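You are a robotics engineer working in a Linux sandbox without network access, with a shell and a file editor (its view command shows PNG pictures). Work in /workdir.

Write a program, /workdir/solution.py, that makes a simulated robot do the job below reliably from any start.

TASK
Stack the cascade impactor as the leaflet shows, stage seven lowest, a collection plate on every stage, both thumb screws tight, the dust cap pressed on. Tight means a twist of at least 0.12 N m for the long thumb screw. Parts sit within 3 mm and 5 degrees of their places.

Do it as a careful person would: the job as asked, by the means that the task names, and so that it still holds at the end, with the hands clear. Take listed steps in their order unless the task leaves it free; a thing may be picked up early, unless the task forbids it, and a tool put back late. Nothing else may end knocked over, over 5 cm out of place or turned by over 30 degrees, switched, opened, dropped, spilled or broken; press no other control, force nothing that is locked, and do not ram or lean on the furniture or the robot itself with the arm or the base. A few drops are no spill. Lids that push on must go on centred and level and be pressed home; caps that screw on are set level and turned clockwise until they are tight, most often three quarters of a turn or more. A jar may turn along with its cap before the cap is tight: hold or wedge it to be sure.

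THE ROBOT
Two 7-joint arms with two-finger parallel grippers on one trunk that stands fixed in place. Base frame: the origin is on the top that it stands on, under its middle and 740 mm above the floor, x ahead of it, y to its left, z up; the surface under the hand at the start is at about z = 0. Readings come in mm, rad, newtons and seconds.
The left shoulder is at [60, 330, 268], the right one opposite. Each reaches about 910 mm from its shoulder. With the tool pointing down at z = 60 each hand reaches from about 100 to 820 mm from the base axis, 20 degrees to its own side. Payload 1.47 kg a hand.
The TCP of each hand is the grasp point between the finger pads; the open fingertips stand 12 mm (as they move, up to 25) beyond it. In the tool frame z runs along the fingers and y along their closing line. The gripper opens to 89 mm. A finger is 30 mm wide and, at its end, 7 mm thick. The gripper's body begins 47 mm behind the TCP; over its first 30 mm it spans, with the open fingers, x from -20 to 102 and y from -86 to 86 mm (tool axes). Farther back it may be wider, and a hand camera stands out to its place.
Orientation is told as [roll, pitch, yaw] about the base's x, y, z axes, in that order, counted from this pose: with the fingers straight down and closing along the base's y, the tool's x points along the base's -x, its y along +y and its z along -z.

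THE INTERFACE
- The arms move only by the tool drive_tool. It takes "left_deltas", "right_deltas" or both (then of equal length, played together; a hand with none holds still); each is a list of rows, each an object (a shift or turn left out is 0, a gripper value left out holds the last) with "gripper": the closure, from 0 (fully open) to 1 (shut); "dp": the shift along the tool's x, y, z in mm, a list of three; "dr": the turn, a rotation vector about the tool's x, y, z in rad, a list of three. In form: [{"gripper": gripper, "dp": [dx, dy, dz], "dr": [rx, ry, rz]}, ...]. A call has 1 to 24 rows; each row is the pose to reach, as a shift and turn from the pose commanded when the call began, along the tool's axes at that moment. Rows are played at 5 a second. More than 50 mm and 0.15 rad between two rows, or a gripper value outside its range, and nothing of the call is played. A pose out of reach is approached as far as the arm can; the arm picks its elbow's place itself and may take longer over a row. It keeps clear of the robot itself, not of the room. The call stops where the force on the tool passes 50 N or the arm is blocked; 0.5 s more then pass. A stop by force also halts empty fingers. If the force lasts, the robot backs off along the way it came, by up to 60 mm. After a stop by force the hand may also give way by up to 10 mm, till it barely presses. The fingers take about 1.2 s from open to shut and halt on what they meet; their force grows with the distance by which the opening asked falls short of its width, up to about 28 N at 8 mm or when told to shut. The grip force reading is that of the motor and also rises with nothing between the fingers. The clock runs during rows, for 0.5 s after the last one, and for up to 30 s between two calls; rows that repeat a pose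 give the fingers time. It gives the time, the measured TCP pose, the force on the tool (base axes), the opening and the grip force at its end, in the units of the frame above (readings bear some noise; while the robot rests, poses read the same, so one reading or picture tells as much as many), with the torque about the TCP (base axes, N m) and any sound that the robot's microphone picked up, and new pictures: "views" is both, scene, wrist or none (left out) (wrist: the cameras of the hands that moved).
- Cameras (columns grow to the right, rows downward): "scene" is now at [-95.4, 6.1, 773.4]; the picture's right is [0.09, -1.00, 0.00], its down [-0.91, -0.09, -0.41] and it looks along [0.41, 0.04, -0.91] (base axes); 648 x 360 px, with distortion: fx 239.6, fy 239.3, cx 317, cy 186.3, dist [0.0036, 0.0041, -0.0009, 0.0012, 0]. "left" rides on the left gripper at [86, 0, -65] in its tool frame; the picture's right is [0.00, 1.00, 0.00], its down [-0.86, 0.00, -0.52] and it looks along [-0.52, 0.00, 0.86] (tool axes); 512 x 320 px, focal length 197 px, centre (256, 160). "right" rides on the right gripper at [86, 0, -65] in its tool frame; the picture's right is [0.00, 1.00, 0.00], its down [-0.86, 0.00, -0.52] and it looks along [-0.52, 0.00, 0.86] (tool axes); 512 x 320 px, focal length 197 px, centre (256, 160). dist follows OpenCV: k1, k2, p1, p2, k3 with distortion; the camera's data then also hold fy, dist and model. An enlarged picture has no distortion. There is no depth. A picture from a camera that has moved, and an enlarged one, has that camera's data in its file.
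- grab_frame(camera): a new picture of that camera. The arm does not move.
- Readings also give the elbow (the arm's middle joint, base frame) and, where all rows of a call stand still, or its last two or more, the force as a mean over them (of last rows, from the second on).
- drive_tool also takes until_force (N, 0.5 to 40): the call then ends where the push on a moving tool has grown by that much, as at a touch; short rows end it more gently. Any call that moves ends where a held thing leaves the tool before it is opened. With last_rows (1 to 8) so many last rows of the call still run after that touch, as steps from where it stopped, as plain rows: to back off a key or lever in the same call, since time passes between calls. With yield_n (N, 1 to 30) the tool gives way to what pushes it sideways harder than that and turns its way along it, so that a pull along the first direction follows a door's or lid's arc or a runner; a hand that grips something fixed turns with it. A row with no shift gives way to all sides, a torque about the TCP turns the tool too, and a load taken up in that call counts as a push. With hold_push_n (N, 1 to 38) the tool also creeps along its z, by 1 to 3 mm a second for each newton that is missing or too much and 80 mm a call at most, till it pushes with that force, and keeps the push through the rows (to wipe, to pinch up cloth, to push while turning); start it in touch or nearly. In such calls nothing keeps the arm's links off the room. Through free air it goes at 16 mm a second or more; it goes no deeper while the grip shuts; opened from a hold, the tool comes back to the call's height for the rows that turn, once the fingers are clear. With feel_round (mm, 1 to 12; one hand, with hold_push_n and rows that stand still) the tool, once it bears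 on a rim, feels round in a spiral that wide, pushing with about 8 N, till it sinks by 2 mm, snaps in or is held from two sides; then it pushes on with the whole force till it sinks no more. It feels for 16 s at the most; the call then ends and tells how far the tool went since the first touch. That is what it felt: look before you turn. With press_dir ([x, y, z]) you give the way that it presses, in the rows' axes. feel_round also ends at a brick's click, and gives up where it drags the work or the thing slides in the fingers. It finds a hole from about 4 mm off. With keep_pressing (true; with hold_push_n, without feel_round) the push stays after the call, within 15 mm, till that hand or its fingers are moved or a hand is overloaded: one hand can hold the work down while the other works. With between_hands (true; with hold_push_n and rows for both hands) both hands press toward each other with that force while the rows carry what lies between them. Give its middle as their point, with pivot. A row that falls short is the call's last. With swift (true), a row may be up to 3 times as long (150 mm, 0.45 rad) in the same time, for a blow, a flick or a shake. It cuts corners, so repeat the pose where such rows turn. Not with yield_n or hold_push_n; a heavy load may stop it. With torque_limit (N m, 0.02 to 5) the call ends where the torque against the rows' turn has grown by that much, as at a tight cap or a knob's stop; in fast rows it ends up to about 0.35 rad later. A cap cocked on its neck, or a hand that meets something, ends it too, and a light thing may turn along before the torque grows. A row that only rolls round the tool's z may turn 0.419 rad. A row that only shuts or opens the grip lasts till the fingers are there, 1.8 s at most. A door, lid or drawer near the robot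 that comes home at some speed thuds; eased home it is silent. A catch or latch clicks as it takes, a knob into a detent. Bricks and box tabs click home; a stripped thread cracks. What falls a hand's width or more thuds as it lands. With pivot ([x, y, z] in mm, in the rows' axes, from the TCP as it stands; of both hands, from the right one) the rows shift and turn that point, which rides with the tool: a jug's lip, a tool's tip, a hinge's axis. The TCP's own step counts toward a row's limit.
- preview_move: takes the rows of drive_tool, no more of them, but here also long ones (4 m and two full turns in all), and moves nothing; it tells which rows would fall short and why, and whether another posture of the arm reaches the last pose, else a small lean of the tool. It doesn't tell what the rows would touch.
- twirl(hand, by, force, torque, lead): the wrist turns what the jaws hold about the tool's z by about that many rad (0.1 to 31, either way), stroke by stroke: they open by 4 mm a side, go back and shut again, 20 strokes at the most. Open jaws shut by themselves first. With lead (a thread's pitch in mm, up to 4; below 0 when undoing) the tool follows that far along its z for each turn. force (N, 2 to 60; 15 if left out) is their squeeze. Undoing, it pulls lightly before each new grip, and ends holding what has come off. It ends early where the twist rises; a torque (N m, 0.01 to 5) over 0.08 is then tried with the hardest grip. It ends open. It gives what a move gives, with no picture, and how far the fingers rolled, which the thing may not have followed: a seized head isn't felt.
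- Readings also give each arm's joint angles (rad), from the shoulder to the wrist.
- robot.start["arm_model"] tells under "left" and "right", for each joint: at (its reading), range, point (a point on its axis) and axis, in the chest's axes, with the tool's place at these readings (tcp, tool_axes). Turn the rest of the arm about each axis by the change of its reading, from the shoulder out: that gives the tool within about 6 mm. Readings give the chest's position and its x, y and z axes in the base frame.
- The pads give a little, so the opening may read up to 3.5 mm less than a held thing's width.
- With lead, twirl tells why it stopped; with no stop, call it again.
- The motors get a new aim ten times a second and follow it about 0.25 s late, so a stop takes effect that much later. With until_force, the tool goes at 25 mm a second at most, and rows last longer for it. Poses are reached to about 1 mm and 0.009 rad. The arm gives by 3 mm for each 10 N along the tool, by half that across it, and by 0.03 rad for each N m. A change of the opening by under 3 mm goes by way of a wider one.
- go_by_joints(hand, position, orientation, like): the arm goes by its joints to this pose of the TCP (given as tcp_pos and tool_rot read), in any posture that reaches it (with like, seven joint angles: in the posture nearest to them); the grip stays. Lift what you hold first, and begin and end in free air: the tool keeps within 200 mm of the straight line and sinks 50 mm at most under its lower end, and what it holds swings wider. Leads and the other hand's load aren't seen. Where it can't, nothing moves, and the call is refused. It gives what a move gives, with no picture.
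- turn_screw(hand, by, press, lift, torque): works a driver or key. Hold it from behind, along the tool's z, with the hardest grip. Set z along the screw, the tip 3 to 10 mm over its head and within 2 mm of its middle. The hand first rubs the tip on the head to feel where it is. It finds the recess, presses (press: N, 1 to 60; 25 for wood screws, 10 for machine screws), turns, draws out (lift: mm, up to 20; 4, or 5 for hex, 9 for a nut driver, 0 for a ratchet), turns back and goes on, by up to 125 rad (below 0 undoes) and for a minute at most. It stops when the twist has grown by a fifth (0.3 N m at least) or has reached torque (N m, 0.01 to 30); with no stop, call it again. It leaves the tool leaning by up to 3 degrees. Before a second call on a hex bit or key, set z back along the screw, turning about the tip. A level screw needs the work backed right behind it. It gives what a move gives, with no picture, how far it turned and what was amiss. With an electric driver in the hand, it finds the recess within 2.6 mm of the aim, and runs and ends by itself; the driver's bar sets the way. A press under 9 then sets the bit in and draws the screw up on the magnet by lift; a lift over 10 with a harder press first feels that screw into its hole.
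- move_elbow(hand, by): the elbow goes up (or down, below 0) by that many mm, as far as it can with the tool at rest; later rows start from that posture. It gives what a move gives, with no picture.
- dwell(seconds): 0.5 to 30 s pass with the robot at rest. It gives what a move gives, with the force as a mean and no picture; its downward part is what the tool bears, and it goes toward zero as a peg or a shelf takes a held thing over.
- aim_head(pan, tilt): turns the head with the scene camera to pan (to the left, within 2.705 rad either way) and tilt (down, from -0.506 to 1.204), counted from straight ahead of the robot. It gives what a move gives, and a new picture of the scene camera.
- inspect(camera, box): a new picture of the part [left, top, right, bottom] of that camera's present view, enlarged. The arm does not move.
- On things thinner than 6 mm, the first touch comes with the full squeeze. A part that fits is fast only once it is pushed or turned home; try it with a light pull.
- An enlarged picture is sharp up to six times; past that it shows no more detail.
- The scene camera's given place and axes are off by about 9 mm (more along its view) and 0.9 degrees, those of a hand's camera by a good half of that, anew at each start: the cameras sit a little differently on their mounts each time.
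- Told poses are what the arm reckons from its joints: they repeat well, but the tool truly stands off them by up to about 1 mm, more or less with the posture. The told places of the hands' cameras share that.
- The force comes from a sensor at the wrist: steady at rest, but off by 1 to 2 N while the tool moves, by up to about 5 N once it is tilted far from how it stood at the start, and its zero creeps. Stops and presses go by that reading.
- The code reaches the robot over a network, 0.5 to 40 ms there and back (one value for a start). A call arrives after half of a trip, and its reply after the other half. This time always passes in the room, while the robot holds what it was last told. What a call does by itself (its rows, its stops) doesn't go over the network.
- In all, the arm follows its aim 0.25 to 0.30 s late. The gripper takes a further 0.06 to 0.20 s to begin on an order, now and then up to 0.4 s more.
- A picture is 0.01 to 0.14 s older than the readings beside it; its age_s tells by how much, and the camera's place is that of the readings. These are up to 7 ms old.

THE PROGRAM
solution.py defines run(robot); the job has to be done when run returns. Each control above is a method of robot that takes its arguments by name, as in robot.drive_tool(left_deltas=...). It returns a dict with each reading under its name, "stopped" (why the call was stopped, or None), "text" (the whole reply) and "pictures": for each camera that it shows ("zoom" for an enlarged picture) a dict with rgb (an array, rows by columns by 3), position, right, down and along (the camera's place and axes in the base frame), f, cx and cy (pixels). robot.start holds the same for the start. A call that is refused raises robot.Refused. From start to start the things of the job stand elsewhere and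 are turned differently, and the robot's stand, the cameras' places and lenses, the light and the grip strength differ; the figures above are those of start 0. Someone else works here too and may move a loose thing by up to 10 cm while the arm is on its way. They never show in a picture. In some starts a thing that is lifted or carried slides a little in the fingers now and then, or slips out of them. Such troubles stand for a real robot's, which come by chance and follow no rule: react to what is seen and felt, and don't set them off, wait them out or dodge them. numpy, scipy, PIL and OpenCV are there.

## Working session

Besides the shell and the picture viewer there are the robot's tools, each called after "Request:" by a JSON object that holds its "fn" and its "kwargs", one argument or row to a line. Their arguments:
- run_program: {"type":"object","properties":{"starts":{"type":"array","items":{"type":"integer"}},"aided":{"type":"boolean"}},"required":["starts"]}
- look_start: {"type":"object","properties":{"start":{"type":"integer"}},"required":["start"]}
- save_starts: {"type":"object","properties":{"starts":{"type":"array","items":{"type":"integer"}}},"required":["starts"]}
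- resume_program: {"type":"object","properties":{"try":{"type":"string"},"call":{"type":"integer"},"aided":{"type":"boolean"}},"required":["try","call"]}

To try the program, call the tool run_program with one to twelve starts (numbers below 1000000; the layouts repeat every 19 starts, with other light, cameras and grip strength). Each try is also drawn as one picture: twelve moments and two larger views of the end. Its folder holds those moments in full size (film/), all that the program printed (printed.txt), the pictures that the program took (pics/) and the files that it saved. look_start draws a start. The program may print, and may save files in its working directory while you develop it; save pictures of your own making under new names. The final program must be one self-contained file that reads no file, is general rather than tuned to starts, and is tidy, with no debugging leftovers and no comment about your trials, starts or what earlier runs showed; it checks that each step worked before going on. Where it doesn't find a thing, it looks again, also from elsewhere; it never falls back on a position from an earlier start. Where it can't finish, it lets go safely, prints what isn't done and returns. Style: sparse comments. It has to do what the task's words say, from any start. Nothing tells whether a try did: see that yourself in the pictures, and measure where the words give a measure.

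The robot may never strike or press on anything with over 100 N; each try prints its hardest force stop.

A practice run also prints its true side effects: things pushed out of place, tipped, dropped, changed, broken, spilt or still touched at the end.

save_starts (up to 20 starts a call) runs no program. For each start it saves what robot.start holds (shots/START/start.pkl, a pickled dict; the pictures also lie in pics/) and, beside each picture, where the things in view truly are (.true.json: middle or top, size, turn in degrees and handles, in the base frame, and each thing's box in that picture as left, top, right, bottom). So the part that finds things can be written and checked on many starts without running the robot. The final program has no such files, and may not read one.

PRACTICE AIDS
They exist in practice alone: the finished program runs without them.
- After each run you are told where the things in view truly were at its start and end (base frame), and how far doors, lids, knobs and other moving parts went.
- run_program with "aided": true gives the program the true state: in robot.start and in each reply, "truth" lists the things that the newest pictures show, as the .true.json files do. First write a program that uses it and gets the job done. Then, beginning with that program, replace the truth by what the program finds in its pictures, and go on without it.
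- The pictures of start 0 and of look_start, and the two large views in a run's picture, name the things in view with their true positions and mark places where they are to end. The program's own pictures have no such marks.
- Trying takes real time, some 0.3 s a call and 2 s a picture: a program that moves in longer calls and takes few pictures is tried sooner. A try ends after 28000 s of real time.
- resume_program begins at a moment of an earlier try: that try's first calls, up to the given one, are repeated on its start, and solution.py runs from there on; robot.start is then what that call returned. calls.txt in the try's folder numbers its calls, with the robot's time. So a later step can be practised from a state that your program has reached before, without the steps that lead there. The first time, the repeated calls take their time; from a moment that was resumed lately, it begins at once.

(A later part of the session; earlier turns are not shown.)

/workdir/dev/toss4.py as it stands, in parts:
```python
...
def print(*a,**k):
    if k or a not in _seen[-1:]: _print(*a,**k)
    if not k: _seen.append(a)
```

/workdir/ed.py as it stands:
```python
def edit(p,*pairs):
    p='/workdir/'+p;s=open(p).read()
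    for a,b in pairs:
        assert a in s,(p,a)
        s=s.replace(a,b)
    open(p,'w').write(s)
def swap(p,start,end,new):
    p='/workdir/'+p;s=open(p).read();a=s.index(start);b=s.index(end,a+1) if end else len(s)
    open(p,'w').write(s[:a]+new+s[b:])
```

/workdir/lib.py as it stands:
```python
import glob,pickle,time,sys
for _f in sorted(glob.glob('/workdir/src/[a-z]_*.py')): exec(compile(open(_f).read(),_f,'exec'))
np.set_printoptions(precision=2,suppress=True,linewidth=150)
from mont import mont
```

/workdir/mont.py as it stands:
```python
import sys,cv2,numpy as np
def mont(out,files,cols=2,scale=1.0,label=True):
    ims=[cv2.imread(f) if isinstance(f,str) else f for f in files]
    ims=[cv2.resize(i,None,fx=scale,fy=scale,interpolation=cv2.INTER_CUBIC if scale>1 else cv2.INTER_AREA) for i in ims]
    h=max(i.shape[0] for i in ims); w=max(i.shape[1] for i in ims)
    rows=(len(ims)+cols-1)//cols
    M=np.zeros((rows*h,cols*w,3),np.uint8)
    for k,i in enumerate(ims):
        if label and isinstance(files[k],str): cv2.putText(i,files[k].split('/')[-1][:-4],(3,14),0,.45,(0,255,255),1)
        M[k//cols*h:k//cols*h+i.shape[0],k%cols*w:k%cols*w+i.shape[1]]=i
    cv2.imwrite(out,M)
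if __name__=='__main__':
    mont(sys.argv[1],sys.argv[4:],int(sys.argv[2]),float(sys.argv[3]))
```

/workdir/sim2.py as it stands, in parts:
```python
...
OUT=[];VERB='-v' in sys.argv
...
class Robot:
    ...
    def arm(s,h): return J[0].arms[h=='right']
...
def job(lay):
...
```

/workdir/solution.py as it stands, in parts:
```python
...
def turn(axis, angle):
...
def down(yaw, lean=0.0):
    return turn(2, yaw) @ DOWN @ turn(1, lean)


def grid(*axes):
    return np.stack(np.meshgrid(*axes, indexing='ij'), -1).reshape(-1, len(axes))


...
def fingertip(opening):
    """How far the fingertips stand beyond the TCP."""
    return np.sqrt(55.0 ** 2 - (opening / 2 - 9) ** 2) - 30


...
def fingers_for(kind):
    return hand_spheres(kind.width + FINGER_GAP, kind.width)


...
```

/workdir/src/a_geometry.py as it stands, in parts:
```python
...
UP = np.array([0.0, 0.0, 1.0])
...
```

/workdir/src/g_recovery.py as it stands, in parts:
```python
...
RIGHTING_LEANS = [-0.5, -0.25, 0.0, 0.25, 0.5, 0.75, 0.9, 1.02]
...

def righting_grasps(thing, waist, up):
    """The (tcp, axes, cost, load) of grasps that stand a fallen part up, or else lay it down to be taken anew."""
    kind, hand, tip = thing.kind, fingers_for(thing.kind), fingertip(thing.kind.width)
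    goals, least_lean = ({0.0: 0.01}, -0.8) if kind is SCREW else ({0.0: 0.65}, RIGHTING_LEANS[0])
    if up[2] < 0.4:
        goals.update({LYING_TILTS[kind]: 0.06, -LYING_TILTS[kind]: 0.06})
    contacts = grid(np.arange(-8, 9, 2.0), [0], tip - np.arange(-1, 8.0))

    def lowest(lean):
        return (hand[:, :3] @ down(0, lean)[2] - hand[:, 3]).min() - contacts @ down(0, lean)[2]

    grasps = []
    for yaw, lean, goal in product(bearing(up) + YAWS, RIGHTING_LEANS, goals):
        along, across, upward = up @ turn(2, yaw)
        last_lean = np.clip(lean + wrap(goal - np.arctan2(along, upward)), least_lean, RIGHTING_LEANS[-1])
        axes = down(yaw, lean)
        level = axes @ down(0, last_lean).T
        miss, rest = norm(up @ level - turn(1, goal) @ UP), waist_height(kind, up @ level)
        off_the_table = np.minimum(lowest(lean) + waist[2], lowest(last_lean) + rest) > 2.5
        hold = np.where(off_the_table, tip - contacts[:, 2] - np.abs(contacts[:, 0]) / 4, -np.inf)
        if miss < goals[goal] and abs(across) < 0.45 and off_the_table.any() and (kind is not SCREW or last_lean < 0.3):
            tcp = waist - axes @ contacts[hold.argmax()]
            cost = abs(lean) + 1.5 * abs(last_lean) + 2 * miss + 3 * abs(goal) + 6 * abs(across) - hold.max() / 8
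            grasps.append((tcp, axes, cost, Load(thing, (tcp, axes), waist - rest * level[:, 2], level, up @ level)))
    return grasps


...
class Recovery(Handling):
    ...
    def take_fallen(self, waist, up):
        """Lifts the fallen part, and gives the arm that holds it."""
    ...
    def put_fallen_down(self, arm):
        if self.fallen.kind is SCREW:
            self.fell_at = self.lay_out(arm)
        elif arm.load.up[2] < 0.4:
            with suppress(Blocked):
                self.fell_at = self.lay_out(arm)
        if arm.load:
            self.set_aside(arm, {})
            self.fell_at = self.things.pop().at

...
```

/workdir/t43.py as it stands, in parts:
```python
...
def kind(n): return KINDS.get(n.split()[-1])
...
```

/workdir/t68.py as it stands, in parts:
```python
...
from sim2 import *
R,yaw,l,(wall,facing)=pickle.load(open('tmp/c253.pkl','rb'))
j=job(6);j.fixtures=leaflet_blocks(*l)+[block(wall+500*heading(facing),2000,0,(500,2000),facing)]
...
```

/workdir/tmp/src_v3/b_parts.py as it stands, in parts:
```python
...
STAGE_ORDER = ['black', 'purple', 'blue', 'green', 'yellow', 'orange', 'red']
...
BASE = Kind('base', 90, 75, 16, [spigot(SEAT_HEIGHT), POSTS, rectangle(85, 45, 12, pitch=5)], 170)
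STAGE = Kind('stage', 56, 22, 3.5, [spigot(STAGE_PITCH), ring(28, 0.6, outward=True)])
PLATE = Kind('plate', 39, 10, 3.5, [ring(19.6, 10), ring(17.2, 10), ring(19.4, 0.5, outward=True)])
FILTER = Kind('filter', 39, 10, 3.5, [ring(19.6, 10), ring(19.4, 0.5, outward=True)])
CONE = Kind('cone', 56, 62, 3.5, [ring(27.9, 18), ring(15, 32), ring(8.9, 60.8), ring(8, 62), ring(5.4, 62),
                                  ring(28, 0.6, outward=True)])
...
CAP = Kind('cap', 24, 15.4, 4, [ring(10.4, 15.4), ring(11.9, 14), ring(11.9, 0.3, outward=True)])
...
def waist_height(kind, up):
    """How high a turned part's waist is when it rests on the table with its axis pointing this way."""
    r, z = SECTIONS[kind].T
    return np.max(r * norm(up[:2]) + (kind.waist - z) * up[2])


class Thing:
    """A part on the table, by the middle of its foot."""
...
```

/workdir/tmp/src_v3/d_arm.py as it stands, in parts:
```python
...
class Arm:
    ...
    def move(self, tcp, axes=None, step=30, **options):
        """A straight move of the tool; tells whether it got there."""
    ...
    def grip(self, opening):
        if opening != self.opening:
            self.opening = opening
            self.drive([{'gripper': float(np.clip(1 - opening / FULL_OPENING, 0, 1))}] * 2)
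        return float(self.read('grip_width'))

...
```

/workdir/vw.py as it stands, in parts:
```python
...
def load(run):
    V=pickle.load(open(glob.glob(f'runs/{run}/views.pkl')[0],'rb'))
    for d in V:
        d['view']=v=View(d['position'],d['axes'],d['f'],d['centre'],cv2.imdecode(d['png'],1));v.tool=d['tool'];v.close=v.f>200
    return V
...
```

```bash
cd /workdir; export OMP_NUM_THREADS=1; python3 - <<'EOF'
from ed import *
edit('src/g_recovery.py',("        elif arm.load.up[2] < 0.4:\n","        elif arm.load.up[2] < 0.4 and self.fallen.relayed:\n"))
EOF
cat > t69.py <<'EOF'
import sim2,lib
from sim2 import *
R,yaw,l,(wall,facing)=pickle.load(open('tmp/c253.pkl','rb'))
def attempt(kind,w,up,crowded):
    j=job(6)
    if not crowded:
        b=np.array([336,-307,0.]);j.things=[Thing(BASE,b,yaw)];j.screw_stand=[]
        j.stack=[Thing(STAGE,b+(34+18*k)*UP,colour=c) for k,c in enumerate(STAGE_ORDER)]
    for a in j.arms: a.calibrated=True
    lib.DEBUG=lambda *a:print('  ',*a) if a[0] in('lay out','aside','righting') else None
    j.fallen=Thing(kind,w);j.fallen.relayed=True
    j.grasp=lambda arm,thing,axes,tcp,wider:(arm.move(tcp,axes),arm.grip(kind.width))
    t=time.time();arm=j.take_fallen(w,up);j.put_fallen_down(arm);print(kind.name,j.fell_at,arm.load,'%.0fs'%(time.time()-t),OUT);OUT.clear()
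for crowded in (0,1):
    w=np.array([252,-190,0.]) if not crowded else np.array([330,60,0.])
    attempt(STAGE,w+13*UP,-UP,crowded);attempt(PLATE,w+5*UP,-UP,crowded);attempt(CAP,w+8*UP,-UP,crowded)
g=righting_grasps(Thing(CONE,w),w+27.7*UP,R[1][2]);print(sorted((round(x[2],1),round(x[1][2,0],2),round(x[3].lean,2),round(x[3].up[2],2)) for x in g if x[3].up[2]<.4)[:4])
EOF
python3 t69.py 2>&1 | sed 's/np.float64//g' | cut -c1-200
```

```text
   righting right 6.668290899835279 48 -0.5 1.0200000000000002 [ 0.59 -0.06  0.34  2.8  -0.53  0.79 -0.46]
   lay out [ 256. -110.    0.] [-1.    0.   -0.05] 2.1447691065060552 2.5781125171818147
stage [ 256. -110.    0.] None 1s []
Traceback (most recent call last):
  File "/workdir/t69.py", line 16, in <module>
    attempt(STAGE,w+13*UP,-UP,crowded);attempt(PLATE,w+5*UP,-UP,crowded);attempt(CAP,w+8*UP,-UP,crowded)
                                       ~~~~~~~^^^^^^^^^^^^^^^^^^^^^^^^^^
  File "/workdir/t69.py", line 13, in attempt
    t=time.time();arm=j.take_fallen(w,up);j.put_fallen_down(arm);print(kind.name,j.fell_at,arm.load,'%.0fs'%(time.time()-t),OUT);OUT.clear()
                      ~~~~~~~~~~~~~^^^^^^
  File "/workdir/src/g_recovery.py", line 103, in take_fallen
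    way = self.reach(partial(self.plan_righting, grasps), kind.width + FINGER_GAP)
  File "/workdir/src/f_handling.py", line 88, in reach
    raise Blocked('no hand gets there')
lib.Blocked: no hand gets there
```

```bash
cd /workdir; export OMP_NUM_THREADS=1; cat > t70.py <<'EOF'
from lib import *
for kind in (PLATE,FILTER,CAP,STAGE):
  for dz in (0,.5,1):
    w=np.array([300,0,waist_height(kind,-UP)+dz]);g=righting_grasps(Thing(kind,w),w,-UP)
    print(kind.name,w[2],len(g),sorted({(round(x[2],1),round(np.arcsin(x[1][2,0]),2),round(x[3].lean,2),round(x[3].up[2],2)) for x in g}))
EOF
python3 t70.py | sed 's/np.float64//g'; grep -B1 -A6 -h "righting" runs/03[2-9]*/debug.txt runs/04[0-4]*/debug.txt | grep -A3 "round.* 5\. *\] \[.*-1\.\]" | cut -c1-170 | head -20
```

```text
plate 5.0 0 []
plate 5.5 24 [((7.2), (-0.5), (1.02), (-0.05))]
plate 6.0 24 [((7.1), (-0.5), (1.02), (-0.05))]
filter 5.0 0 []
filter 5.5 24 [((7.2), (-0.5), (1.02), (-0.05))]
filter 6.0 24 [((7.1), (-0.5), (1.02), (-0.05))]
cap 8.4 24 [((7.0), (1.02), (-0.5), (-0.05))]
cap 8.9 48 [((6.9), (1.02), (-0.5), (-0.05)), ((7.1), (-0.5), (1.02), (-0.05))]
cap 9.4 48 [((6.8), (1.02), (-0.5), (-0.05)), ((7.1), (-0.5), (1.02), (-0.05))]
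stage 13.0 48 [((5.9), (1.02), (-0.5), (-0.05)), ((6.1), (-0.5), (1.02), (-0.05))]
stage 13.5 48 [((5.9), (1.02), (-0.5), (-0.05)), ((6.1), (-0.5), (1.02), (-0.05))]
stage 14.0 48 [((5.9), (1.02), (-0.5), (-0.05)), ((6.1), (-0.5), (1.02), (-0.05))]
```

```bash
cd /workdir; export OMP_NUM_THREADS=1; grep -B3 "righting [a-z]* 7.53" runs/0[34]*/debug.txt | cut -c1-200; grep -B3 -A2 "righting [a-z]* 7.[0-9]* .*7.21" runs/0[34]*/debug.txt | grep -v "poses\|route" | tail -8 | cut -c1-200; cat >> t70.py <<'EOF'
kind=PLATE;hand,tip=fingers_for(kind),fingertip(kind.width);contacts = grid(np.arange(-8, 9, 2.0), [0], tip - np.arange(-1, 8.0))
for lean in RIGHTING_LEANS: print(lean,((hand[:, :3] @ down(0, lean)[2] - hand[:, 3]).min() - contacts @ down(0, lean)[2]).max()+5)
print(repr(waist_height(PLATE,-UP)),PLATE.waist)
EOF
python3 t70.py | tail -9; diff <(sed -n '/^def righting_grasps/,/return grasps/p' src/g_recovery.py) <(sed -n '/^def righting_grasps/,/return grasps/p' $(ls -d runs/036*|head -1)/solution.py)
```

```text
runs/036_start210/debug.txt-188 round [ 66.47 153.98  18.67] 3 [0.38] [ 77.86 144.78  12.33] [ 0.01  0.   -1.  ] [True, True, True]
runs/036_start210/debug.txt-188 TRUE  180/180 {'name': 'purple jet stage', 'centre': [78.0, 145.0, 11.0], 'size': [56.0, 56.0, 22.0], 'yaw': -140.0, 'tilt': 180, 'foot_top_z': [0.0, 22.0]}
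runs/036_start210/debug.txt-189 route 60 7 24 3
runs/036_start210/debug.txt:196 righting left 7.53 48 -0.5 1.02 [ 1.64 -0.2   0.19  2.95 -0.44  0.8  -0.42]
runs/033_start219/debug.txt-196 grip True 39.0 27.0 [ 0.2 -0.2  1. ] [0.43 0.21 0.29]
runs/033_start219/debug.txt-205    * drive_tool right stopped in row 9 (right hand): the force on the tool changed by as much as was asked; the commanded pose now lies on the row's line, as far along 
--
runs/033_start219/debug.txt-257 round [257.28  29.49  13.  ] 3 [0.34] [267.93  35.21   2.79] [-0.04  0.05 -1.  ] [True, True, True]
runs/033_start219/debug.txt-257 TRUE  180/180 {'name': 'collection plate', 'centre': [268.0, 35.0, 5.0], 'size': [39.0, 39.0, 10.0], 'yaw': 63.0, 'tilt': 180, 'foot_top_z': [0.0, 10.0]}
runs/033_start219/debug.txt:260 righting left 7.57 24 7.21 -0.5 1.02 [ 0.95  0.39  0.03  2.15 -0.05  1.11 -0.03]
runs/033_start219/debug.txt-265 grip True 38.4 27.7 [-0.5  0.  -1.6] [ 0.01 -0.49 -0.41]
runs/033_start219/debug.txt-275    * drive_tool left stopped in row 9 (left hand): the force on the tool changed by as much as was asked; the commanded pose now lies on the row's line, as far along as
-0.5 3.449636193639254
-0.25 4.6023502307896536
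0.0 5.5
0.25 4.6023502307896536
0.5 3.449636193639254
0.75 2.1135280642991
0.9 1.2580691124708743
1.02 0.5605056904101602
np.float64(5.0) 5.0
4c4,6
<     goals, least_lean = ({0.0: 0.01}, -0.8) if kind is SCREW else ({0.0: 0.65}, RIGHTING_LEANS[0])
---
>     goals, least_lean, lying = {0.0: 0.65}, RIGHTING_LEANS[0], ON_ITS_SIDE
>     if kind is SCREW:
>         goals, least_lean, lying = {0.0: 0.01}, -0.8, SCREW_LYING
6c8
<         goals.update({LYING_TILTS[kind]: 0.06, -LYING_TILTS[kind]: 0.06})
---
>         goals.update({lying: 0.06, -lying: 0.06})
```

```bash
cd /workdir; export OMP_NUM_THREADS=1; cat > t71.py <<'EOF'
from lib import *
kind=PLATE;hand,tip=fingers_for(kind),fingertip(kind.width);contacts = grid(np.arange(-8, 9, 2.0), [0], tip - np.arange(-1, 8.0))
low=lambda lean:(hand[:, :3] @ down(0, lean)[2] - hand[:, 3]).min() - contacts @ down(0, lean)[2]
for a,b in ((-.5,1.02),(1.02,-.5)):
  A,B=low(a)+5,low(b)+waist_height(PLATE,turn(1,1.62)@UP)
  for i in np.argsort(-np.minimum(A,B))[:6]: print(a,contacts[i]-[0,0,tip],A[i].round(2),B[i].round(2))
EOF
python3 t71.py; sed -n '/^def righting_grasps/,/return grasps/p' runs/033_start219/solution.py; grep -h "TRUE.*plate" runs/03[2-9]*/debug.txt | cut -c1-20 | tr '\n' '|'; grep -l "TRUE  1[78][0-9].*plate" runs/03*/debug.txt; cat dev/toss2.py | head -60
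```

```text
-0.5 [6. 0. 1.] 2.49 3.35
-0.5 [8. 0. 1.] 3.45 1.65
-0.5 [6. 0. 0.] 1.61 2.83
-0.5 [4. 0. 1.] 1.53 5.06
-0.5 [8. 0. 0.] 2.57 1.13
-0.5 [ 6.  0. -1.] 0.74 2.31
1.02 [-8.  0.  1.] 0.56 10.5
1.02 [-8.  0.  0.] 0.04 9.62
1.02 [-8.  0. -1.] -0.49 8.75
1.02 [-8.  0. -2.] -1.01 7.87
1.02 [-6.  0.  1.] -1.14 11.46
1.02 [-8.  0. -3.] -1.53 6.99
def righting_grasps(thing, waist, up):
    """The (tcp, axes, cost, load) of grasps that stand a fallen part up, or else lay it on its side first."""
    kind, tip = thing.kind, fingertip(thing.kind.width)
    goals, least_lean = {0.0: 0.65}, RIGHTING_LEANS[0]
    if kind is SCREW:
        goals, least_lean = {0.0: 0.01}, -0.8
    elif up[2] < 0.3:
        goals.update({ON_ITS_SIDE: 0.04, -ON_ITS_SIDE: 0.04})
    contacts = grid(np.arange(-8, 9, 2.0), [0], tip - np.arange(-1, 8.0))
    corners = grid([-14, 14], [0], [tip])[:, None] - contacts
    grasps = []
    for yaw, lean, goal in product(bearing(up) + YAWS, RIGHTING_LEANS, goals):
        along, across, upward = up @ turn(2, yaw)
        needed = lean + wrap(goal - np.arctan2(along, upward))
        last_lean = np.clip(needed, least_lean, RIGHTING_LEANS[-1])
        short = needed - last_lean
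        rest = waist_height(kind, turn(1, goal - short) @ UP)
        over_table = np.minimum(corners @ down(0, lean)[2] + waist[2], corners @ down(0, last_lean)[2] + rest).min(0)
        hold = np.where(over_table > 1.5, tip - contacts[:, 2] - np.abs(contacts[:, 0]) / 4, -np.inf)
        if abs(across) < 0.12 and abs(short) < goals[goal] and hold.max() > -np.inf:
            axes = down(yaw, lean)
            tcp, level = waist - axes @ contacts[hold.argmax()], axes @ down(0, last_lean).T
            cost = abs(lean) + 1.5 * abs(last_lean) + 2 * abs(short) + 3 * abs(goal) + 4 * abs(across) - hold.max() / 8
            grasps.append((tcp, axes, cost, Load(thing, (tcp, axes), waist - rest * level[:, 2], level)))
    return sorted(grasps, key=lambda grasp: grasp[2])


class Recovery(Handling):
    def in_the_open(self, view, points):
        """Which points of the table a view shows with nothing known on them or before them."""
        clear = self.in_sight(view, points, self.screens() + [0, 0, 0, 3])
        for height in np.arange(0, 160, 12):
            clear &= block_distance(points + (view.position - points) * height / view.position[2], self.blocks()) > 8
        return clear

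    def look_round(self, at):
        """Looks at a place from three sides; gives the waist and axis of the fallen part if it lies there."""
        kind, arms, yaws, views = self.fallen.kind, self.arms, YAWS, []
        with suppress(Blocked):
            while len(views) < 3:
                poses = [(at + z * UP + 30 * heading(yaw), down(yaw), z / 100) for yaw in yaws for z in (150, 240)]
                way = self.reach(partial(self.plan, arms, poses, hand_spheres(FULL_OPENING), 0), FULL_OPENING)
                views.append(way.arm.close_up(at, 0.6 * kind.size + 25))
                arms, yaws = [way.arm], yaws[np.abs(wrap(yaws - yaw_of(way.axes))) > 1.4]
        if len(views) < 2:
            return None
        others = [t.at + t.kind.waist * UP for t in self.things + self.stack if t.kind.width == kind.width]
        score, waist, up = tumbled(views, kind, at, np.reshape(others, (-1, 3)))
        DEBUG('round', at, len(views), score, waist, up, [has_colour(view, waist, self.fallen) for view in views])
        if score < 0.24 or sum(has_colour(view, waist, self.fallen) for view in views) < 2:
            return None
        flat = np.sign(up[2]) * UP
        if up @ flat > 0.992 and waist[2] < waist_height(kind, flat) + 3:
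            waist[2], up = waist_height(kind, flat), flat
        return waist, up

    def search(self):
        """Looks about for the fallen part and gives its waist and axis, unless it stands ready to be taken."""
        thing, tried = self.fallen, []
        self.unseen = np.maximum(self.unseen, np.exp(-apart(self.cells, self.fell_at) / 300))
        self.doubt(self.fell_at)
        for _ in range(4):
            view = self.look_elsewhere()
            if not view or len(self.named(thing.name)) >= self.lacking(thing.name):
                break
            for at in strays(view, thing, self.fell_at, partial(self.in_the_open, view)):
                pose = all(apart(at, place) > 30 for place in tried) and self.look_round(at)
                if pose:
                    return pose
                tried.append(at)
        return None

    def take_fallen(self, waist, up):
        """Lifts the fallen part, and gives the arm that holds it."""
        kind = self.fallen.kind
        grasps, lift = righting_grasps(self.fallen, waist, up), max(HOVER, kind.size + 35)
        planner = partial(self.plan, self.arms, [grasp[:3] for grasp in grasps], fingers_for(kind), lift)
        way = self.reach(planner, kind.width + FINGER_GAP)
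        DEBUG('righting', way.arm.hand, way.cost, len(grasps), grasps[0][2], np.arcsin(way.axes[2, 0]), next(load for tcp, _, _, load in grasps if tcp is way.tcp).lean, way.postures[0])
        if not self.grasp(way.arm, Thing(kind, waist), way.axes, way.tcp):
            self.failed_ways.append(way)
            raise Trouble(f'the fallen {self.fallen.name} could not be taken up')
        way.arm.load = next(load for tcp, _, _, load in grasps if tcp is way.tcp)
        way.arm.shift(lift * UP, step=12)
        return way.arm

    def recover(self):
        """Finds the part that has slipped out of the fingers, and stands it up where it has toppled."""
        thing, pose = self.fallen, self.search()
        for _ in range(6):
            if not pose:
                break
            waist, up = pose
            if up[2] == 1:
                self.things.append(Thing(thing.kind, waist * [1, 1, 0], colour=thing.colour))
                break
            arm = self.take_fallen(waist, up)
            if thing.kind is SCREW:
                break
            self.set_aside(arm, {})
            self.fell_at = self.things.pop().at
            pose = self.look_round(self.fell_at + thing.kind.waist * UP) or self.search()
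        else:
            raise Trouble(f'the {thing.name} does not stay upright')
        self.fallen = None


# ---------------------------------------------------------------- the job

STACKED = ['filter'] + [name for colour in STAGE_ORDER for name in (f'{colour} stage', 'plate')] + ['cone']
TIGHT = 0.18
BASE_SHIFT = 43.0
YOKE_TOP = SEAT_HEIGHT + len(STAGE_ORDER) * STAGE_PITCH + CONE_SHOULDER + YOKE.height
SCREW_START, SCREW_HOME, CAP_DEPTH = 71.0, 65.3, 11.0


def kind_of(name):
    return {'filter': FILTER, 'plate': PLATE, 'cone': CONE}.get(name, STAGE)


def limited(vector, length):
    return unit(vector) * min(norm(vector), length)


class Job(Recovery):
    @property
    def base(self):
        return self.find('base')[0]

    def stacked(self, kind):
        return [thing for thing in self.stack if thing.kind is kind]

    def seat(self):
        """The middle of the shoulder on which the next stage rests."""
        stages = self.stacked(STAGE)
        return stages[-1].at + STAGE_PITCH * UP if stages else self.base.at + SEAT_HEIGHT * UP

    def locate(self, arm, outline, at, yaw=0.0, slack=8, sweep=0.0, depth=1.5):
        """The place and turn of an outline on the stack, whose height is known."""
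        view = arm.close_up(at + outline[:, 0] @ turn(2, yaw).T, slack + 3)
        found, axes, score = view.fit(outline, at, turn(2, yaw), slack, depth, (0, 0, sweep))
        DEBUG('locate', at, found - at, round(yaw_of(axes) - wrap(yaw), 3), score)
        if score < 0.18:
            raise Trouble('the stack is not as it should be')
        return found, yaw_of(axes)

    def locate_seat(self, arm):
        at = self.locate(arm, spigot(0), self.seat(), slack=8 if self.stack else 25)[0]
        if not self.stacked(STAGE):
            self.base.at[:2], self.base.rough = at[:2], False
        return at

    def locate_base(self, arm):
        self.locate_seat(arm)
        self.base.yaw = self.locate(arm, FOOTPRINT, self.base.at, self.base.yaw, 3, 0.45)[1]

    def fetch(self, name, kind, goal, yaws=lambda: YAWS, lift=HOVER):
        """Brings a part over its place, handing it on by way of the table where one grasp cannot do it."""
        for _ in range(3):
            placers = self.placers(kind, goal(), yaws(), lift)
            arm = next((arm for arm in self.arms if arm.load), None) or self.pick(name, placers)
            extra = min([cost for (taker, lean), cost in placers.items()
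                         if taker is arm and abs(lean - arm.load.lean) < 0.1], default=np.inf)
            direct = kind is SCREW or extra <= RELAY_COST + 2 * arm.load.thing.relayed
            for _ in range(4 * int(direct)):
                way = self.plan_release([arm], arm.load, goal(), yaws(), lift)
                if way and self.approach(way):
                    DEBUG('over', arm.hand, round(arm.load.lean, 2), 'cost %.2f' % way.cost, way.postures[0])
                    return arm, yaw_of(way.axes)
            self.set_aside(arm, self.placers(kind, goal(), yaws(), lift) if direct else placers)
        raise Trouble(f'the {name} could not be brought to its place')

    def site_cost(self, at):
        """How hard it is to work on a stack at this place."""
        base, here = self.base, self.base.at
        base.at = at
        ways = [self.plan_release(self.arms, ideal_load(STAGE, 0), at + z * UP, YAWS[::2]) for z in (34, 90, 125, 160)]
        ways += [self.plan_grasp(Thing(SCREW, self.post(side) + SCREW_HOME * UP), self.arms) for side in (1, -1)]
        base.at = here
        return np.mean([min(way.cost, 3) if way else 3 for way in ways])

    def reach_post(self, lag):
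        """Brings a hand over one of the base's posts, by preference the one that lags more."""
        def planner():
            ways = [(self.plan_grasp(Thing(POST, self.post(side)), self.arms, lean), norm(lag(side)) / 5)
                    for side in (1, -1) for lean in (0.0, -0.2, 0.25, -0.4)]
            return min(ways, key=lambda entry: entry[0].cost - entry[1] if entry[0] else np.inf)[0]

        way = self.reach(planner, POST.width + FINGER_GAP)
        self.scan(way.arm.picture(), False)
        self.locate_base(way.arm)
        return way, min((1, -1), key=lambda side: apart(self.post(side), way.tcp))

    def drag_post(self, way, side, by):
        arm = way.arm
        if not self.grasp(arm, Thing(POST, self.post(side)), way.axes):
            return self.failed_ways.append(way)
        self.base.relayed, start = True, arm.pose[0]
        arm.shift(by, step=3, until_force=25)
        DEBUG('dragged', side, by, arm.pose[0] - start, arm.read('force'), arm.read('moment'))
        self.base.at = self.base.at + (arm.pose[0] - start) * [0.7, 0.7, 0]
        arm.grip(POST.width + FINGER_GAP)
        arm.shift(HOVER * UP, step=15)
        self.locate_base(arm)

    def ease_base(self):
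        """Walks the base a little way off an arm's column, where it stands too near to be worked on."""
        nearest = min(apart(self.post(side), shoulder(hand)) for side in (-1, 0, 1) for hand in SIDE)
        if self.base.relayed or nearest > 150:
            return
        self.base.rough = False
        way, side = self.reach_post(lambda side: np.zeros(3))
        here, yaw, blocks = self.base.at.copy(), self.base.yaw, self.blocks(self.base)
        rim = rectangle(85, 45, 5)[:, 0] @ turn(2, yaw).T
        sites = [at for at in here + BASE_SHIFT * heading(YAWS) if block_distance(at + rim, blocks).min() > 8]
        site = min([here] + sites, key=self.site_cost)

        def lag(end):
            return site + end * POST_SPAN * heading(self.base.yaw + wrap(yaw - self.base.yaw, np.pi)) - self.post(end)

        DEBUG('ease', here, site - here, way.arm.hand, way.cost, way.axes[2, 0])
        for _ in range(6):
            by = limited(lag(side), np.clip(BASE_SHIFT / 2 + norm(lag(side)) - norm(lag(-side)), 0, BASE_SHIFT))
            if norm(by) < 6:
                return
            self.drag_post(way, side, by)
            if max(norm(lag(1)), norm(lag(-1))) < 9:
                return
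            way, side = self.reach_post(lag)

    def prepare(self):
        if self.cells is None:
            self.survey()
        for arm in self.arms:
            with suppress(Blocked):
                if not arm.calibrated:
                    self.calibrate(arm)
        with suppress(Blocked):
            self.ease_base()

    def make_way(self):
        """Moves parts off that the growing stack would hem in."""
        for level, name in enumerate(STACKED + ['yoke', 'cap']):
            things = [t for t in self.named(name) if apart(t.at, self.base.at) < 150 and not t.relayed]
            if not things or name == 'plate' or level <= len(self.stack):
                continue
            thing, fixtures = things[0], self.fixtures
            height = SEAT_HEIGHT + level * STAGE_PITCH / 2 if name in STACKED else YOKE_TOP + 20
            self.fixtures = fixtures + [block(self.base.at, height, 31)]
            if thing.kind is CAP:
                self.fixtures.append(block(self.base.at, height, 3, (74, 16), self.base.yaw))
            later = [self.plan_grasp(thing, self.arms, lean) for lean in (0.0, -0.2)]
            self.fixtures = fixtures
            now = self.plan_grasp(thing, self.arms)
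            hemmed_in = now and all(not way or way.cost > now.cost + 1.3 for way in later)
            if hemmed_in and len(self.free_spots(thing.kind, [now.arm])) > 2:
                DEBUG('make way', name, now.cost, [way and way.cost for way in later])
                placers = self.placers(thing.kind, self.base.at + 160 * UP, YAWS, HOVER)
                self.set_aside(self.pick(name, {}), placers)

    def stack_part(self, name):
        kind = kind_of(name)
        if kind is STAGE:
            self.make_way()
        inlay = kind in (PLATE, FILTER)
        rest = LUG_HEIGHT * UP * inlay
        arm, yaw = self.fetch(name, kind, lambda: self.seat() + rest)
        for _ in range(4):
            self.check_load(arm)
            self.look_past_load(arm)
            goal = self.locate_seat(arm) + rest
            # the play of each joint is used to keep the stack plumb
            plumb = limited((self.base.at - goal) * [0.7, 0.7, 0], 0 if inlay else 0.45)
            gap = self.lower(arm, goal + plumb, yaw, 5 if inlay else 8)
            DEBUG('placed', name, 'gap', gap, arm.read('force'), arm.pose[0] + arm.pose[1] @ arm.load.at - goal, 'drift', (goal - self.base.at)[:2])
            if gap > (2.2 if inlay else 3):
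                arm.shift((HOVER - gap) * UP, step=15)
                continue
            thing = self.let_go(arm)
            at = self.locate(arm, kind.outline, goal)[0]
            if apart(at, goal) < 1.7:
                thing.at = np.r_[at[:2], (self.seat() + rest)[2]]
                return self.stack.append(thing)
            thing.at = at + 2 * UP
< truncated lines 297-487 >
...r the next part has come to lie on it."""
        arms = [arm for arm in self.arms if arm.calibrated and not arm.load]
        if not arms:
            return
        base, cones = self.base, self.stacked(CONE)
        crown, top = (TUBE_TOP, cones[0].at + CONE.height * UP) if cones else (spigot(0), self.seat())
        poses = [(top + 150 * UP, down(yaw, lean), -lean) for yaw in YAWS for lean in (0, -0.2)]
        arm = self.reach(lambda: self.plan(arms, poses, hand_spheres(60), 0), 60).arm
        whole = np.vstack([crown + np.outer([1, 0, 0], top[2] * UP), FOOTPRINT])
        view = arm.picture()
        fits = [view.fit(whole, base.at + by, turn(2, base.yaw), 16, 0, (0, 0, 0.5))
                for by in grid(*[np.arange(-105, 106, 30)] * 2, [0])]
        unmoved = view.fit(whole, base.at, turn(2, base.yaw), 6, 0, (0, 0, 0.05))
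        for at, axes, _ in [unmoved] + sorted(fits, key=lambda fit: -fit[2])[:2]:
            at = at + top[2] * UP
            seen, _, score = arm.close_up(at + crown[:, 0]).fit(crown, at, np.eye(3), 6, 1.5)
            DEBUG('review', top, seen, base.yaw, yaw_of(axes), score)
            if score > 0.33:
                twist = wrap(yaw_of(axes) - base.yaw)
                for thing in self.stack + [base] if apart(seen, top) > 3 else []:
                    thing.at, thing.yaw = np.r_[seen[:2], top[2]] + turn(2, twist) @ (thing.at - top), thing.yaw + twist
                break
        self.scan(view, False)
        if name in STACKED:
            kind = kind_of(name)
            at = self.seat() + 3 * UP
            seen = examine(arm.close_up(at + kind.outline[:, 0], 25), kind, at, 20, 2)
            DEBUG('on top', seen and (seen.name, seen.at, seen.score))
            if seen and seen.name == name and seen.score > 0.3:
                seen.relayed = True
                self.things.append(seen)

    def free_hands(self, keep=None):
        """Lifts the hands clear, and puts down what they still hold."""
        for arm in self.arms:
            arm.aim = arm.pose
            if arm.load and arm.call('dwell', seconds=1.5) and not arm.holds():
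                if arm.load.thing.kind in SECTIONS:
                    self.fallen, self.fell_at = arm.load.thing, arm.pose[0]
                arm.load = None
                self.doubt(arm.pose[0])
            if not arm.load and arm.opening < 30:
                arm.grip(min(arm.read('grip_width') + FINGER_GAP, FULL_OPENING))
            for _ in range(5):
                if self.space(arm).clearance(arm.joints)[0] < 10 and arm.pose[0][2] < 400 or arm.pose[0][2] < 130:
                    arm.shift(45 * UP, step=5)
        for arm in self.arms:
            if arm.load and arm.load.thing.kind is not keep:
                self.set_aside(arm, {})

    def attempt(self, name, step):
        done, self.failed_ways = len(self.stack), []
        for trial in range(6):
            try:
                if trial:
                    self.free_hands(keep=SCREW)
                    with suppress(Blocked):
                        self.review_stack(name)
                if self.fallen:
                    self.recover()
                return len(self.stack) > done or step()
            except Trouble as trouble:
                print(f'{name}: {trouble}')
                DEBUG('TROUBLE', name, trouble)
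        raise Trouble('gave up after six attempts')

    def give_up(self):
        try:
            self.free_hands()
        except Trouble:
            for arm in self.arms:
                if arm.load:
                    arm.load = None
                    arm.shift(-arm.pose[0][2] * UP, step=5, until_force=3)
                    arm.grip(FULL_OPENING)
                    arm.shift(HOVER * UP)

    def steps(self):
        steps = [('survey', self.prepare)] + [(name, partial(self.stack_part, name)) for name in STACKED]
        steps.append(('yoke', self.fit_yoke))
        for side in (1, -1):
            steps += [('screw', partial(self.insert_screw, side)), ('screwing in', partial(self.run_down, side))]
        steps += [('tightening', partial(self.tighten, side)) for side in (-1, 1)]
        return steps + [('cap', self.put_cap), ('pressing the cap', self.press_cap)]


def run(robot):
    job = Job(robot)
    steps = job.steps()
    try:
        while steps:
            job.attempt(*steps[0])
            del steps[0]
            DEBUG(_state(job))
        print('The impactor is assembled.')
    except Trouble as trouble:
        print(f"Stopped: {trouble}. Not done: {', '.join(name for name, _ in steps)}.")
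        job.give_up()


import pickle,time,traceback,sys
np.set_printoptions(precision=2,suppress=True,linewidth=400,legacy='1.25')
_log=open('debug.txt','w');_V=[];_S={'n':0,'truth':None}
def DEBUG(*a): print(_S['n'],*[round(float(x),2) if isinstance(x,(float,np.floating)) else x for x in a],file=_log,flush=True)
_call=Arm.call
def _c(self,control,**a):
    try: r=_call(self,control,**a)
    except Blocked as e:
        DEBUG('REFUSED',self.hand,str(e)[:90],self.joints,np.array(a.get('like',0)));raise
    except Dropped as e:
        _S['n']+=1;DEBUG('DROPPED',control,self.hand,e,self.pose[0]);raise
    _S['n']+=1
    x=[l for l in r['text'].split('\n') if l and not l.startswith(('left_','right_','chest','head','time','truth')) and 'joints allow' not in l and 'f, cx and cy' not in l and 'every row is in reach' not in l]
    if x and control!='grab_frame': DEBUG('   *',control,self.hand,' | '.join(x)[:400])
    if r.get('truth') and control=='grab_frame': _S['truth']=list(r['truth'])
    if r.get('truth') and control=='inspect' and _S['truth'] is not None: _S['truth']=_S['truth']+[t for t in r['truth'] if not any(u['name']==t['name'] and u['centre']==t['centre'] for u in _S['truth'])]
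    return r
Arm.call=_c
_pic=Arm.picture
def _p(self,box=None):
    v=_pic(self,box);f=sys._getframe(1)
    if f.f_code.co_name=='close_up': f=f.f_back
    _V.append(dict(n=_S['n'],tag=f.f_code.co_name,hand=self.hand,position=v.position,axes=v.axes,f=v.f,centre=v.centre,tool=v.tool,offset=self.camera_offsets[-1],truth=_S['truth'] if box is None else None,
        load=self.load and (self.load.thing.name,self.load.at,self.load.axes),png=cv2.imencode('.png',v.rgb.astype(np.uint8))[1]))
    return v
Arm.picture=_p
def _save(j):
    pickle.dump(_V,open('views.pkl','wb'))
    print('cpu %.0f'%time.process_time())
_K={k.name:k for k in (BASE,STAGE,PLATE,FILTER,CONE,YOKE,SCREW,CAP)}
def _t(t): return {**t.__dict__,'kind':t.kind.name}
def _u(d):
    t=Thing(_K[d['kind']],d['at']);t.__dict__.update({**d,'kind':t.kind});return t
def _state(j):
    s=dict(things=[_t(t) for t in j.things],stack=[_t(t) for t in j.stack],rest={k:getattr(j,k) for k in('fixtures','screw_stand','cells','unseen','on_table')},
      arms=[dict(d={k:getattr(a,k) for k in('aim','opening','mount','calibrated','camera_offsets')},load=a.load and (_t(a.load.thing),a.load.at,a.load.axes)) for a in j.arms],
      readings={k:v for k,v in j.readings.items() if k not in('pictures','truth')},n=_S['n'])
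    pickle.dump(s,open(f"state{_S['n']}.pkl",'wb'));return 'STATE'
def _restore(robot,s):
    pic=dict(position=np.zeros(3),right=[1.,0,0],down=[0,1.,0],along=[0,0,1.],f=197.0,cx=256,cy=160,rgb=np.zeros((320,512,3),np.uint8))
    robot.start.update({**s['readings'],**robot.start,'pictures':{'left':pic,'right':pic}})
    j=Job(robot);j.things=[_u(d) for d in s['things']];j.stack=[_u(d) for d in s['stack']];j.__dict__.update(s['rest']);_S['n']=s['n']
    for a,d in zip(j.arms,s['arms']):
        a.__dict__.update(d['d'])
        if d['load']: a.load=Load(_u(d['load'][0]),(np.zeros(3),np.eye(3)),*d['load'][1:])
    return j
def truth(j,arm):
    r=arm.call('inspect',camera=arm.hand,box=[216,150,296,250])
    DEBUG('T',*[(t['name'][-5:],*map(int,t['centre'][:2]),int(t['yaw']),t['tilt'],*map(int,t['foot_top_z'])) for t in r.get('truth',[]) if t['name'][-4:] in('crew','yoke','cone',' cap','base')])
_MISS=[]
def MISS(): return _MISS.pop(0) if _MISS else 0


def toss(j,name,lean,height,onto,rng):
    arm=j.pick(name,{(a,0.):0 for a in j.arms});kind=arm.load.thing.kind
    waist=arm.load.at+arm.load.axes[:,2]*(kind.bite+4)
    if onto:
        c=[t for t in j.things if t.kind.name==onto and 200<apart(t.at,shoulder(arm.hand))<680 and apart(t.at,j.base.at)>130]
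        t=c[rng.integers(len(c))]
        spots=t.at+(t.kind.width/2+rng.uniform(3,10))*heading(rng.uniform(0,7,12))
    else: spots=j.free_spots(YOKE if kind is SCREW else STAGE,[arm])
    for spot in spots:
        for yaw in rng.uniform(0,7,10):
            ax=down(yaw,lean);tcp=spot+height*UP-ax@waist+(40*heading(yaw) if kind is SCREW else 0)
            if kind is SCREW and j.room(YOKE,spot,np.array([yaw]))<0: continue
            way=j.plan([arm],[(tcp,ax,0)],arm.spheres() if kind is SCREW else hand_spheres(kind.width),120)
            if way and way.cost<2.5 and j.approach(way):
                arm.move(tcp,step=10,until_force=8)
                arm.grip(kind.width+25);th,arm.load=arm.load.thing,None;arm.shift(130*UP);j.fallen,j.fell_at=th,arm.pose[0]+rng.normal(0,40,3);return
    j.set_aside(arm,{})
def flip(j,name,steps,rng):
    c=j.named(name);th=c[rng.integers(len(c))];j.things.remove(th);j.fallen,j.fell_at=th,th.at
    for _ in range(steps):
        w,u=j.look_round(j.fell_at+th.kind.waist*UP)
        j.set_aside(j.take_fallen(w,-u),{});j.fell_at=j.things.pop().at
_lr=Recovery.look_round
def lr(j,at):
    _S['truth']=[];r=_lr(j,at);name=j.fallen.name
    c=[t for t in _S['truth'] if all(w in t['name'] for w in name.split()) and 'stand' not in t['name']]
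    t=min(c,key=lambda t:apart(t['centre'],at)) if c else None
    m=f" {t and t['tilt']}/{r and int(np.degrees(np.arccos(r[1][2])))}"+(f"(d{apart(t['centre'],at):.0f})" if t and not r else '');print(m,end='');DEBUG('TRUE',m,t)
    return r
Recovery.look_round=lr
def run(robot):
    j=Job(robot);rng=np.random.default_rng(int(abs(robot.start['left_tcp_pos'][0])*10))
    try:
        j.prepare()
        cs=[c+' stage' for c in rng.permutation(STAGE_ORDER[1:])];cs.insert(rng.integers(3),'black stage')
        jobs=[(toss,'screw',.8,118,None),(flip,'cone',1),(flip,'cap',rng.integers(1,3)),(flip,cs[0],2),(flip,'plate',2),(toss,cs[1],0,42,'stage'),(toss,'plate',0,42,'stage')]
        for k in rng.permutation(len(jobs))[:5]:
            f,*a=jobs[k];print('\n'+a[0],f.__name__,end='');DEBUG('=====',a)
            try: f(j,*a,rng)
            except Exception as e: print(' SETUP',repr(e)[:60],end='');j.free_hands()
            print(' |',end='');DEBUG('----- recover')
            try:
                j.attempt(a[0],lambda:0)
                j.free_hands()
                print(' ok',end='')
            except Trouble as e: print(' FAIL',e,end='');j.fallen=None;j.give_up()
    except Exception: print(traceback.format_exc()[-600:])
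    _save(None)
81 TRUE  0/10 {'name|112 TRUE  0/None(d10|118 TRUE  0/None(d87|124 TRUE  0/0 {'name|135 TRUE  0/0 {'name|163 TRUE  90/89 {'na|197 TRUE  180/180 {'|230 TRUE  0/0 {'name|61 TRUE  0/10 {'name|88 TRUE  0/0 {'name'|126 TRUE  0/None(d15|138 TRUE  90/73 {'na|166 TRUE  90/74 {'na|197 TRUE  90/74 {'na|228 TRUE  90/74 {'na|256 TRUE  90/73 {'na|286 TRUE  90/74 {'na|268 TRUE  36/35 {'na|297 TRUE  0/0 {'name|402 TRUE  0/0 {'name|429 TRUE  90/89 {'na|465 TRUE  180/180 {'|499 TRUE  0/0 {'name|265 TRUE  0/0 {'name|293 TRUE  90/89 {'na|325 TRUE  180/180 {'|352 TRUE  0/0 {'name|128 TRUE  0/0 {'name|161 TRUE  90/89 {'na|194 TRUE  180/180 {'|223 TRUE  0/0 {'name|541 TRUE  32/32 {'na|568 TRUE  0/0 {'name|186 TRUE  0/0 {'name|215 TRUE  90/89 {'na|257 TRUE  180/180 {'|287 TRUE  90/None(d1|302 TRUE  90/90 {'na|337 TRUE  0/0 {'name|369 TRUE  42/40 {'na|394 TRUE  0/0 {'name|143 TRUE  41/40 {'na|166 TRUE  41/40 {'na|188 TRUE  41/41 {'na|210 TRUE  41/40 {'na|232 TRUE  41/40 {'na|254 TRUE  41/40 {'na|262 TRUE  0/10 {'nam|321 TRUE  0/0 {'name|410 TRUE  41/None(d2|428 TRUE  41/39 {'na|458 TRUE  0/0 {'name|runs/033_start209/debug.txt
runs/033_start213/debug.txt
runs/033_start216/debug.txt
runs/033_start218/debug.txt
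runs/033_start219/debug.txt
def toss(j,name,lean,height,onto,rng):
    arm=j.pick(name,{(a,0.):0 for a in j.arms});kind=arm.load.thing.kind
    waist=arm.load.at+arm.load.axes[:,2]*(kind.bite+4)
    if onto:
        c=[t for t in j.things if t.kind.name==onto and 200<apart(t.at,shoulder(arm.hand))<680 and apart(t.at,j.base.at)>130]
        t=c[rng.integers(len(c))]
        spots=t.at+(t.kind.width/2+rng.uniform(3,10))*heading(rng.uniform(0,7,12))
    else: spots=j.free_spots(YOKE if kind is SCREW else STAGE,[arm])
    for spot in spots:
        for yaw in rng.uniform(0,7,10):
            ax=down(yaw,lean);tcp=spot+height*UP-ax@waist+(40*heading(yaw) if kind is SCREW else 0)
            if kind is SCREW and j.room(YOKE,spot,np.array([yaw]))<0: continue
            way=j.plan([arm],[(tcp,ax,0)],arm.spheres() if kind is SCREW else hand_spheres(kind.width),120)
            if way and way.cost<2.5 and j.approach(way):
                arm.move(tcp,step=10,until_force=8)
                arm.grip(kind.width+25);th,arm.load=arm.load.thing,None;arm.shift(130*UP);j.fallen,j.fell_at=th,arm.pose[0]+rng.normal(0,40,3);return
    j.set_aside(arm,{})
def flip(j,name,steps,rng):
    c=j.named(name);th=c[rng.integers(len(c))];j.things.remove(th);j.fallen,j.fell_at=th,th.at
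    for _ in range(steps):
        _,w,u=j.look_round(j.fell_at+th.kind.waist*UP)
        a=j.take_fallen(w,-u);a.load.at-=a.load.axes[:,2]*3*(abs(u[2])<.5);j.set_aside(a,{});j.fell_at=j.things.pop().at
_lr=Recovery.look_round
def lr(j,at):
    _S['truth']=[];r=_lr(j,at);name=j.fallen.name
    c=[t for t in _S['truth'] if all(w in t['name'] for w in name.split()) and 'stand' not in t['name']]
    t=min(c,key=lambda t:apart(t['centre'],at)) if c else None
    m=f" {t and t['tilt']}/{r and int(np.degrees(np.arccos(r[2][2])))}"+(f"(d{apart(t['centre'],at):.0f})" if t and not r else '');print(m,end='');DEBUG('TRUE',m,t)
    return r
Recovery.look_round=lr
def run(robot):
    j=Job(robot);rng=np.random.default_rng(int(abs(robot.start['left_tcp_pos'][0])*10))
    try:
        j.prepare()
        cs=[c+' stage' for c in rng.permutation(STAGE_ORDER[1:])];cs.insert(rng.integers(3),'black stage')
        jobs=[(toss,'screw',.8,118,None),(flip,'cone',1),(flip,'cap',rng.integers(1,3)),(flip,cs[0],2),(flip,'plate',2),(toss,cs[1],0,42,'stage'),(toss,'plate',0,42,'stage')]
        for k in rng.permutation(len(jobs))[:5]:
            f,*a=jobs[k];print('\n'+a[0],f.__name__,end='');DEBUG('=====',a)
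            try: f(j,*a,rng)
            except Exception as e: print(' SETUP',repr(e)[:60],end='');j.free_hands()
            print(' |',end='');DEBUG('----- recover')
            try:
                j.attempt(a[0],lambda:0)
                j.free_hands()
                print(' ok',end='')
            except Trouble as e: print(' FAIL',e,end='');j.fallen=None;j.give_up()
    except Exception: print(traceback.format_exc()[-600:])
    _save(None)
```

```bash
cd /workdir && grep -n "off_the_table" -A14 src/g_recovery.py | head -80
```

```text
28:        off_the_table = np.minimum(lowest(lean) + waist[2], lowest(last_lean) + rest) > 2.5
29:        hold = np.where(off_the_table, tip - contacts[:, 2] - np.abs(contacts[:, 0]) / 4, -np.inf)
30:        if miss < goals[goal] and abs(across) < 0.45 and off_the_table.any() and (kind is not SCREW or last_lean < 0.3):
31-            tcp = waist - axes @ contacts[hold.argmax()]
32-            cost = abs(lean) + 1.5 * abs(last_lean) + 2 * miss + 3 * abs(goal) + 6 * abs(across) - hold.max() / 8
33-            grasps.append((tcp, axes, cost, Load(thing, (tcp, axes), waist - rest * level[:, 2], level, up @ level)))
34-    return grasps
35-
36-
37-def sweeps(kind, waist, up, blocks):
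38-    """The (tcp, axes, cost, shift) of strokes with which shut fingertips brush a part toward open table."""
39-    top, strokes = waist + max(waist_height(kind, -up) - 8, 3 - waist[2]) * UP, []
40-    for way, yaw, lean in product(heading(YAWS), YAWS[::2], RIGHTING_LEANS[:-1]):
41-        axes = down(yaw, lean)
42-        tcp = top - (kind.width / 2 + 19) * way - fingertip(4) * axes[:, 2] + 15 * abs(lean) * UP
43-        if hand_fits(hand_spheres(4), tcp, tcp + SWEEP * way, axes, blocks, 4):
44-            room = block_distance(waist + 40 * way + np.outer([-40, 100], UP), blocks)
```

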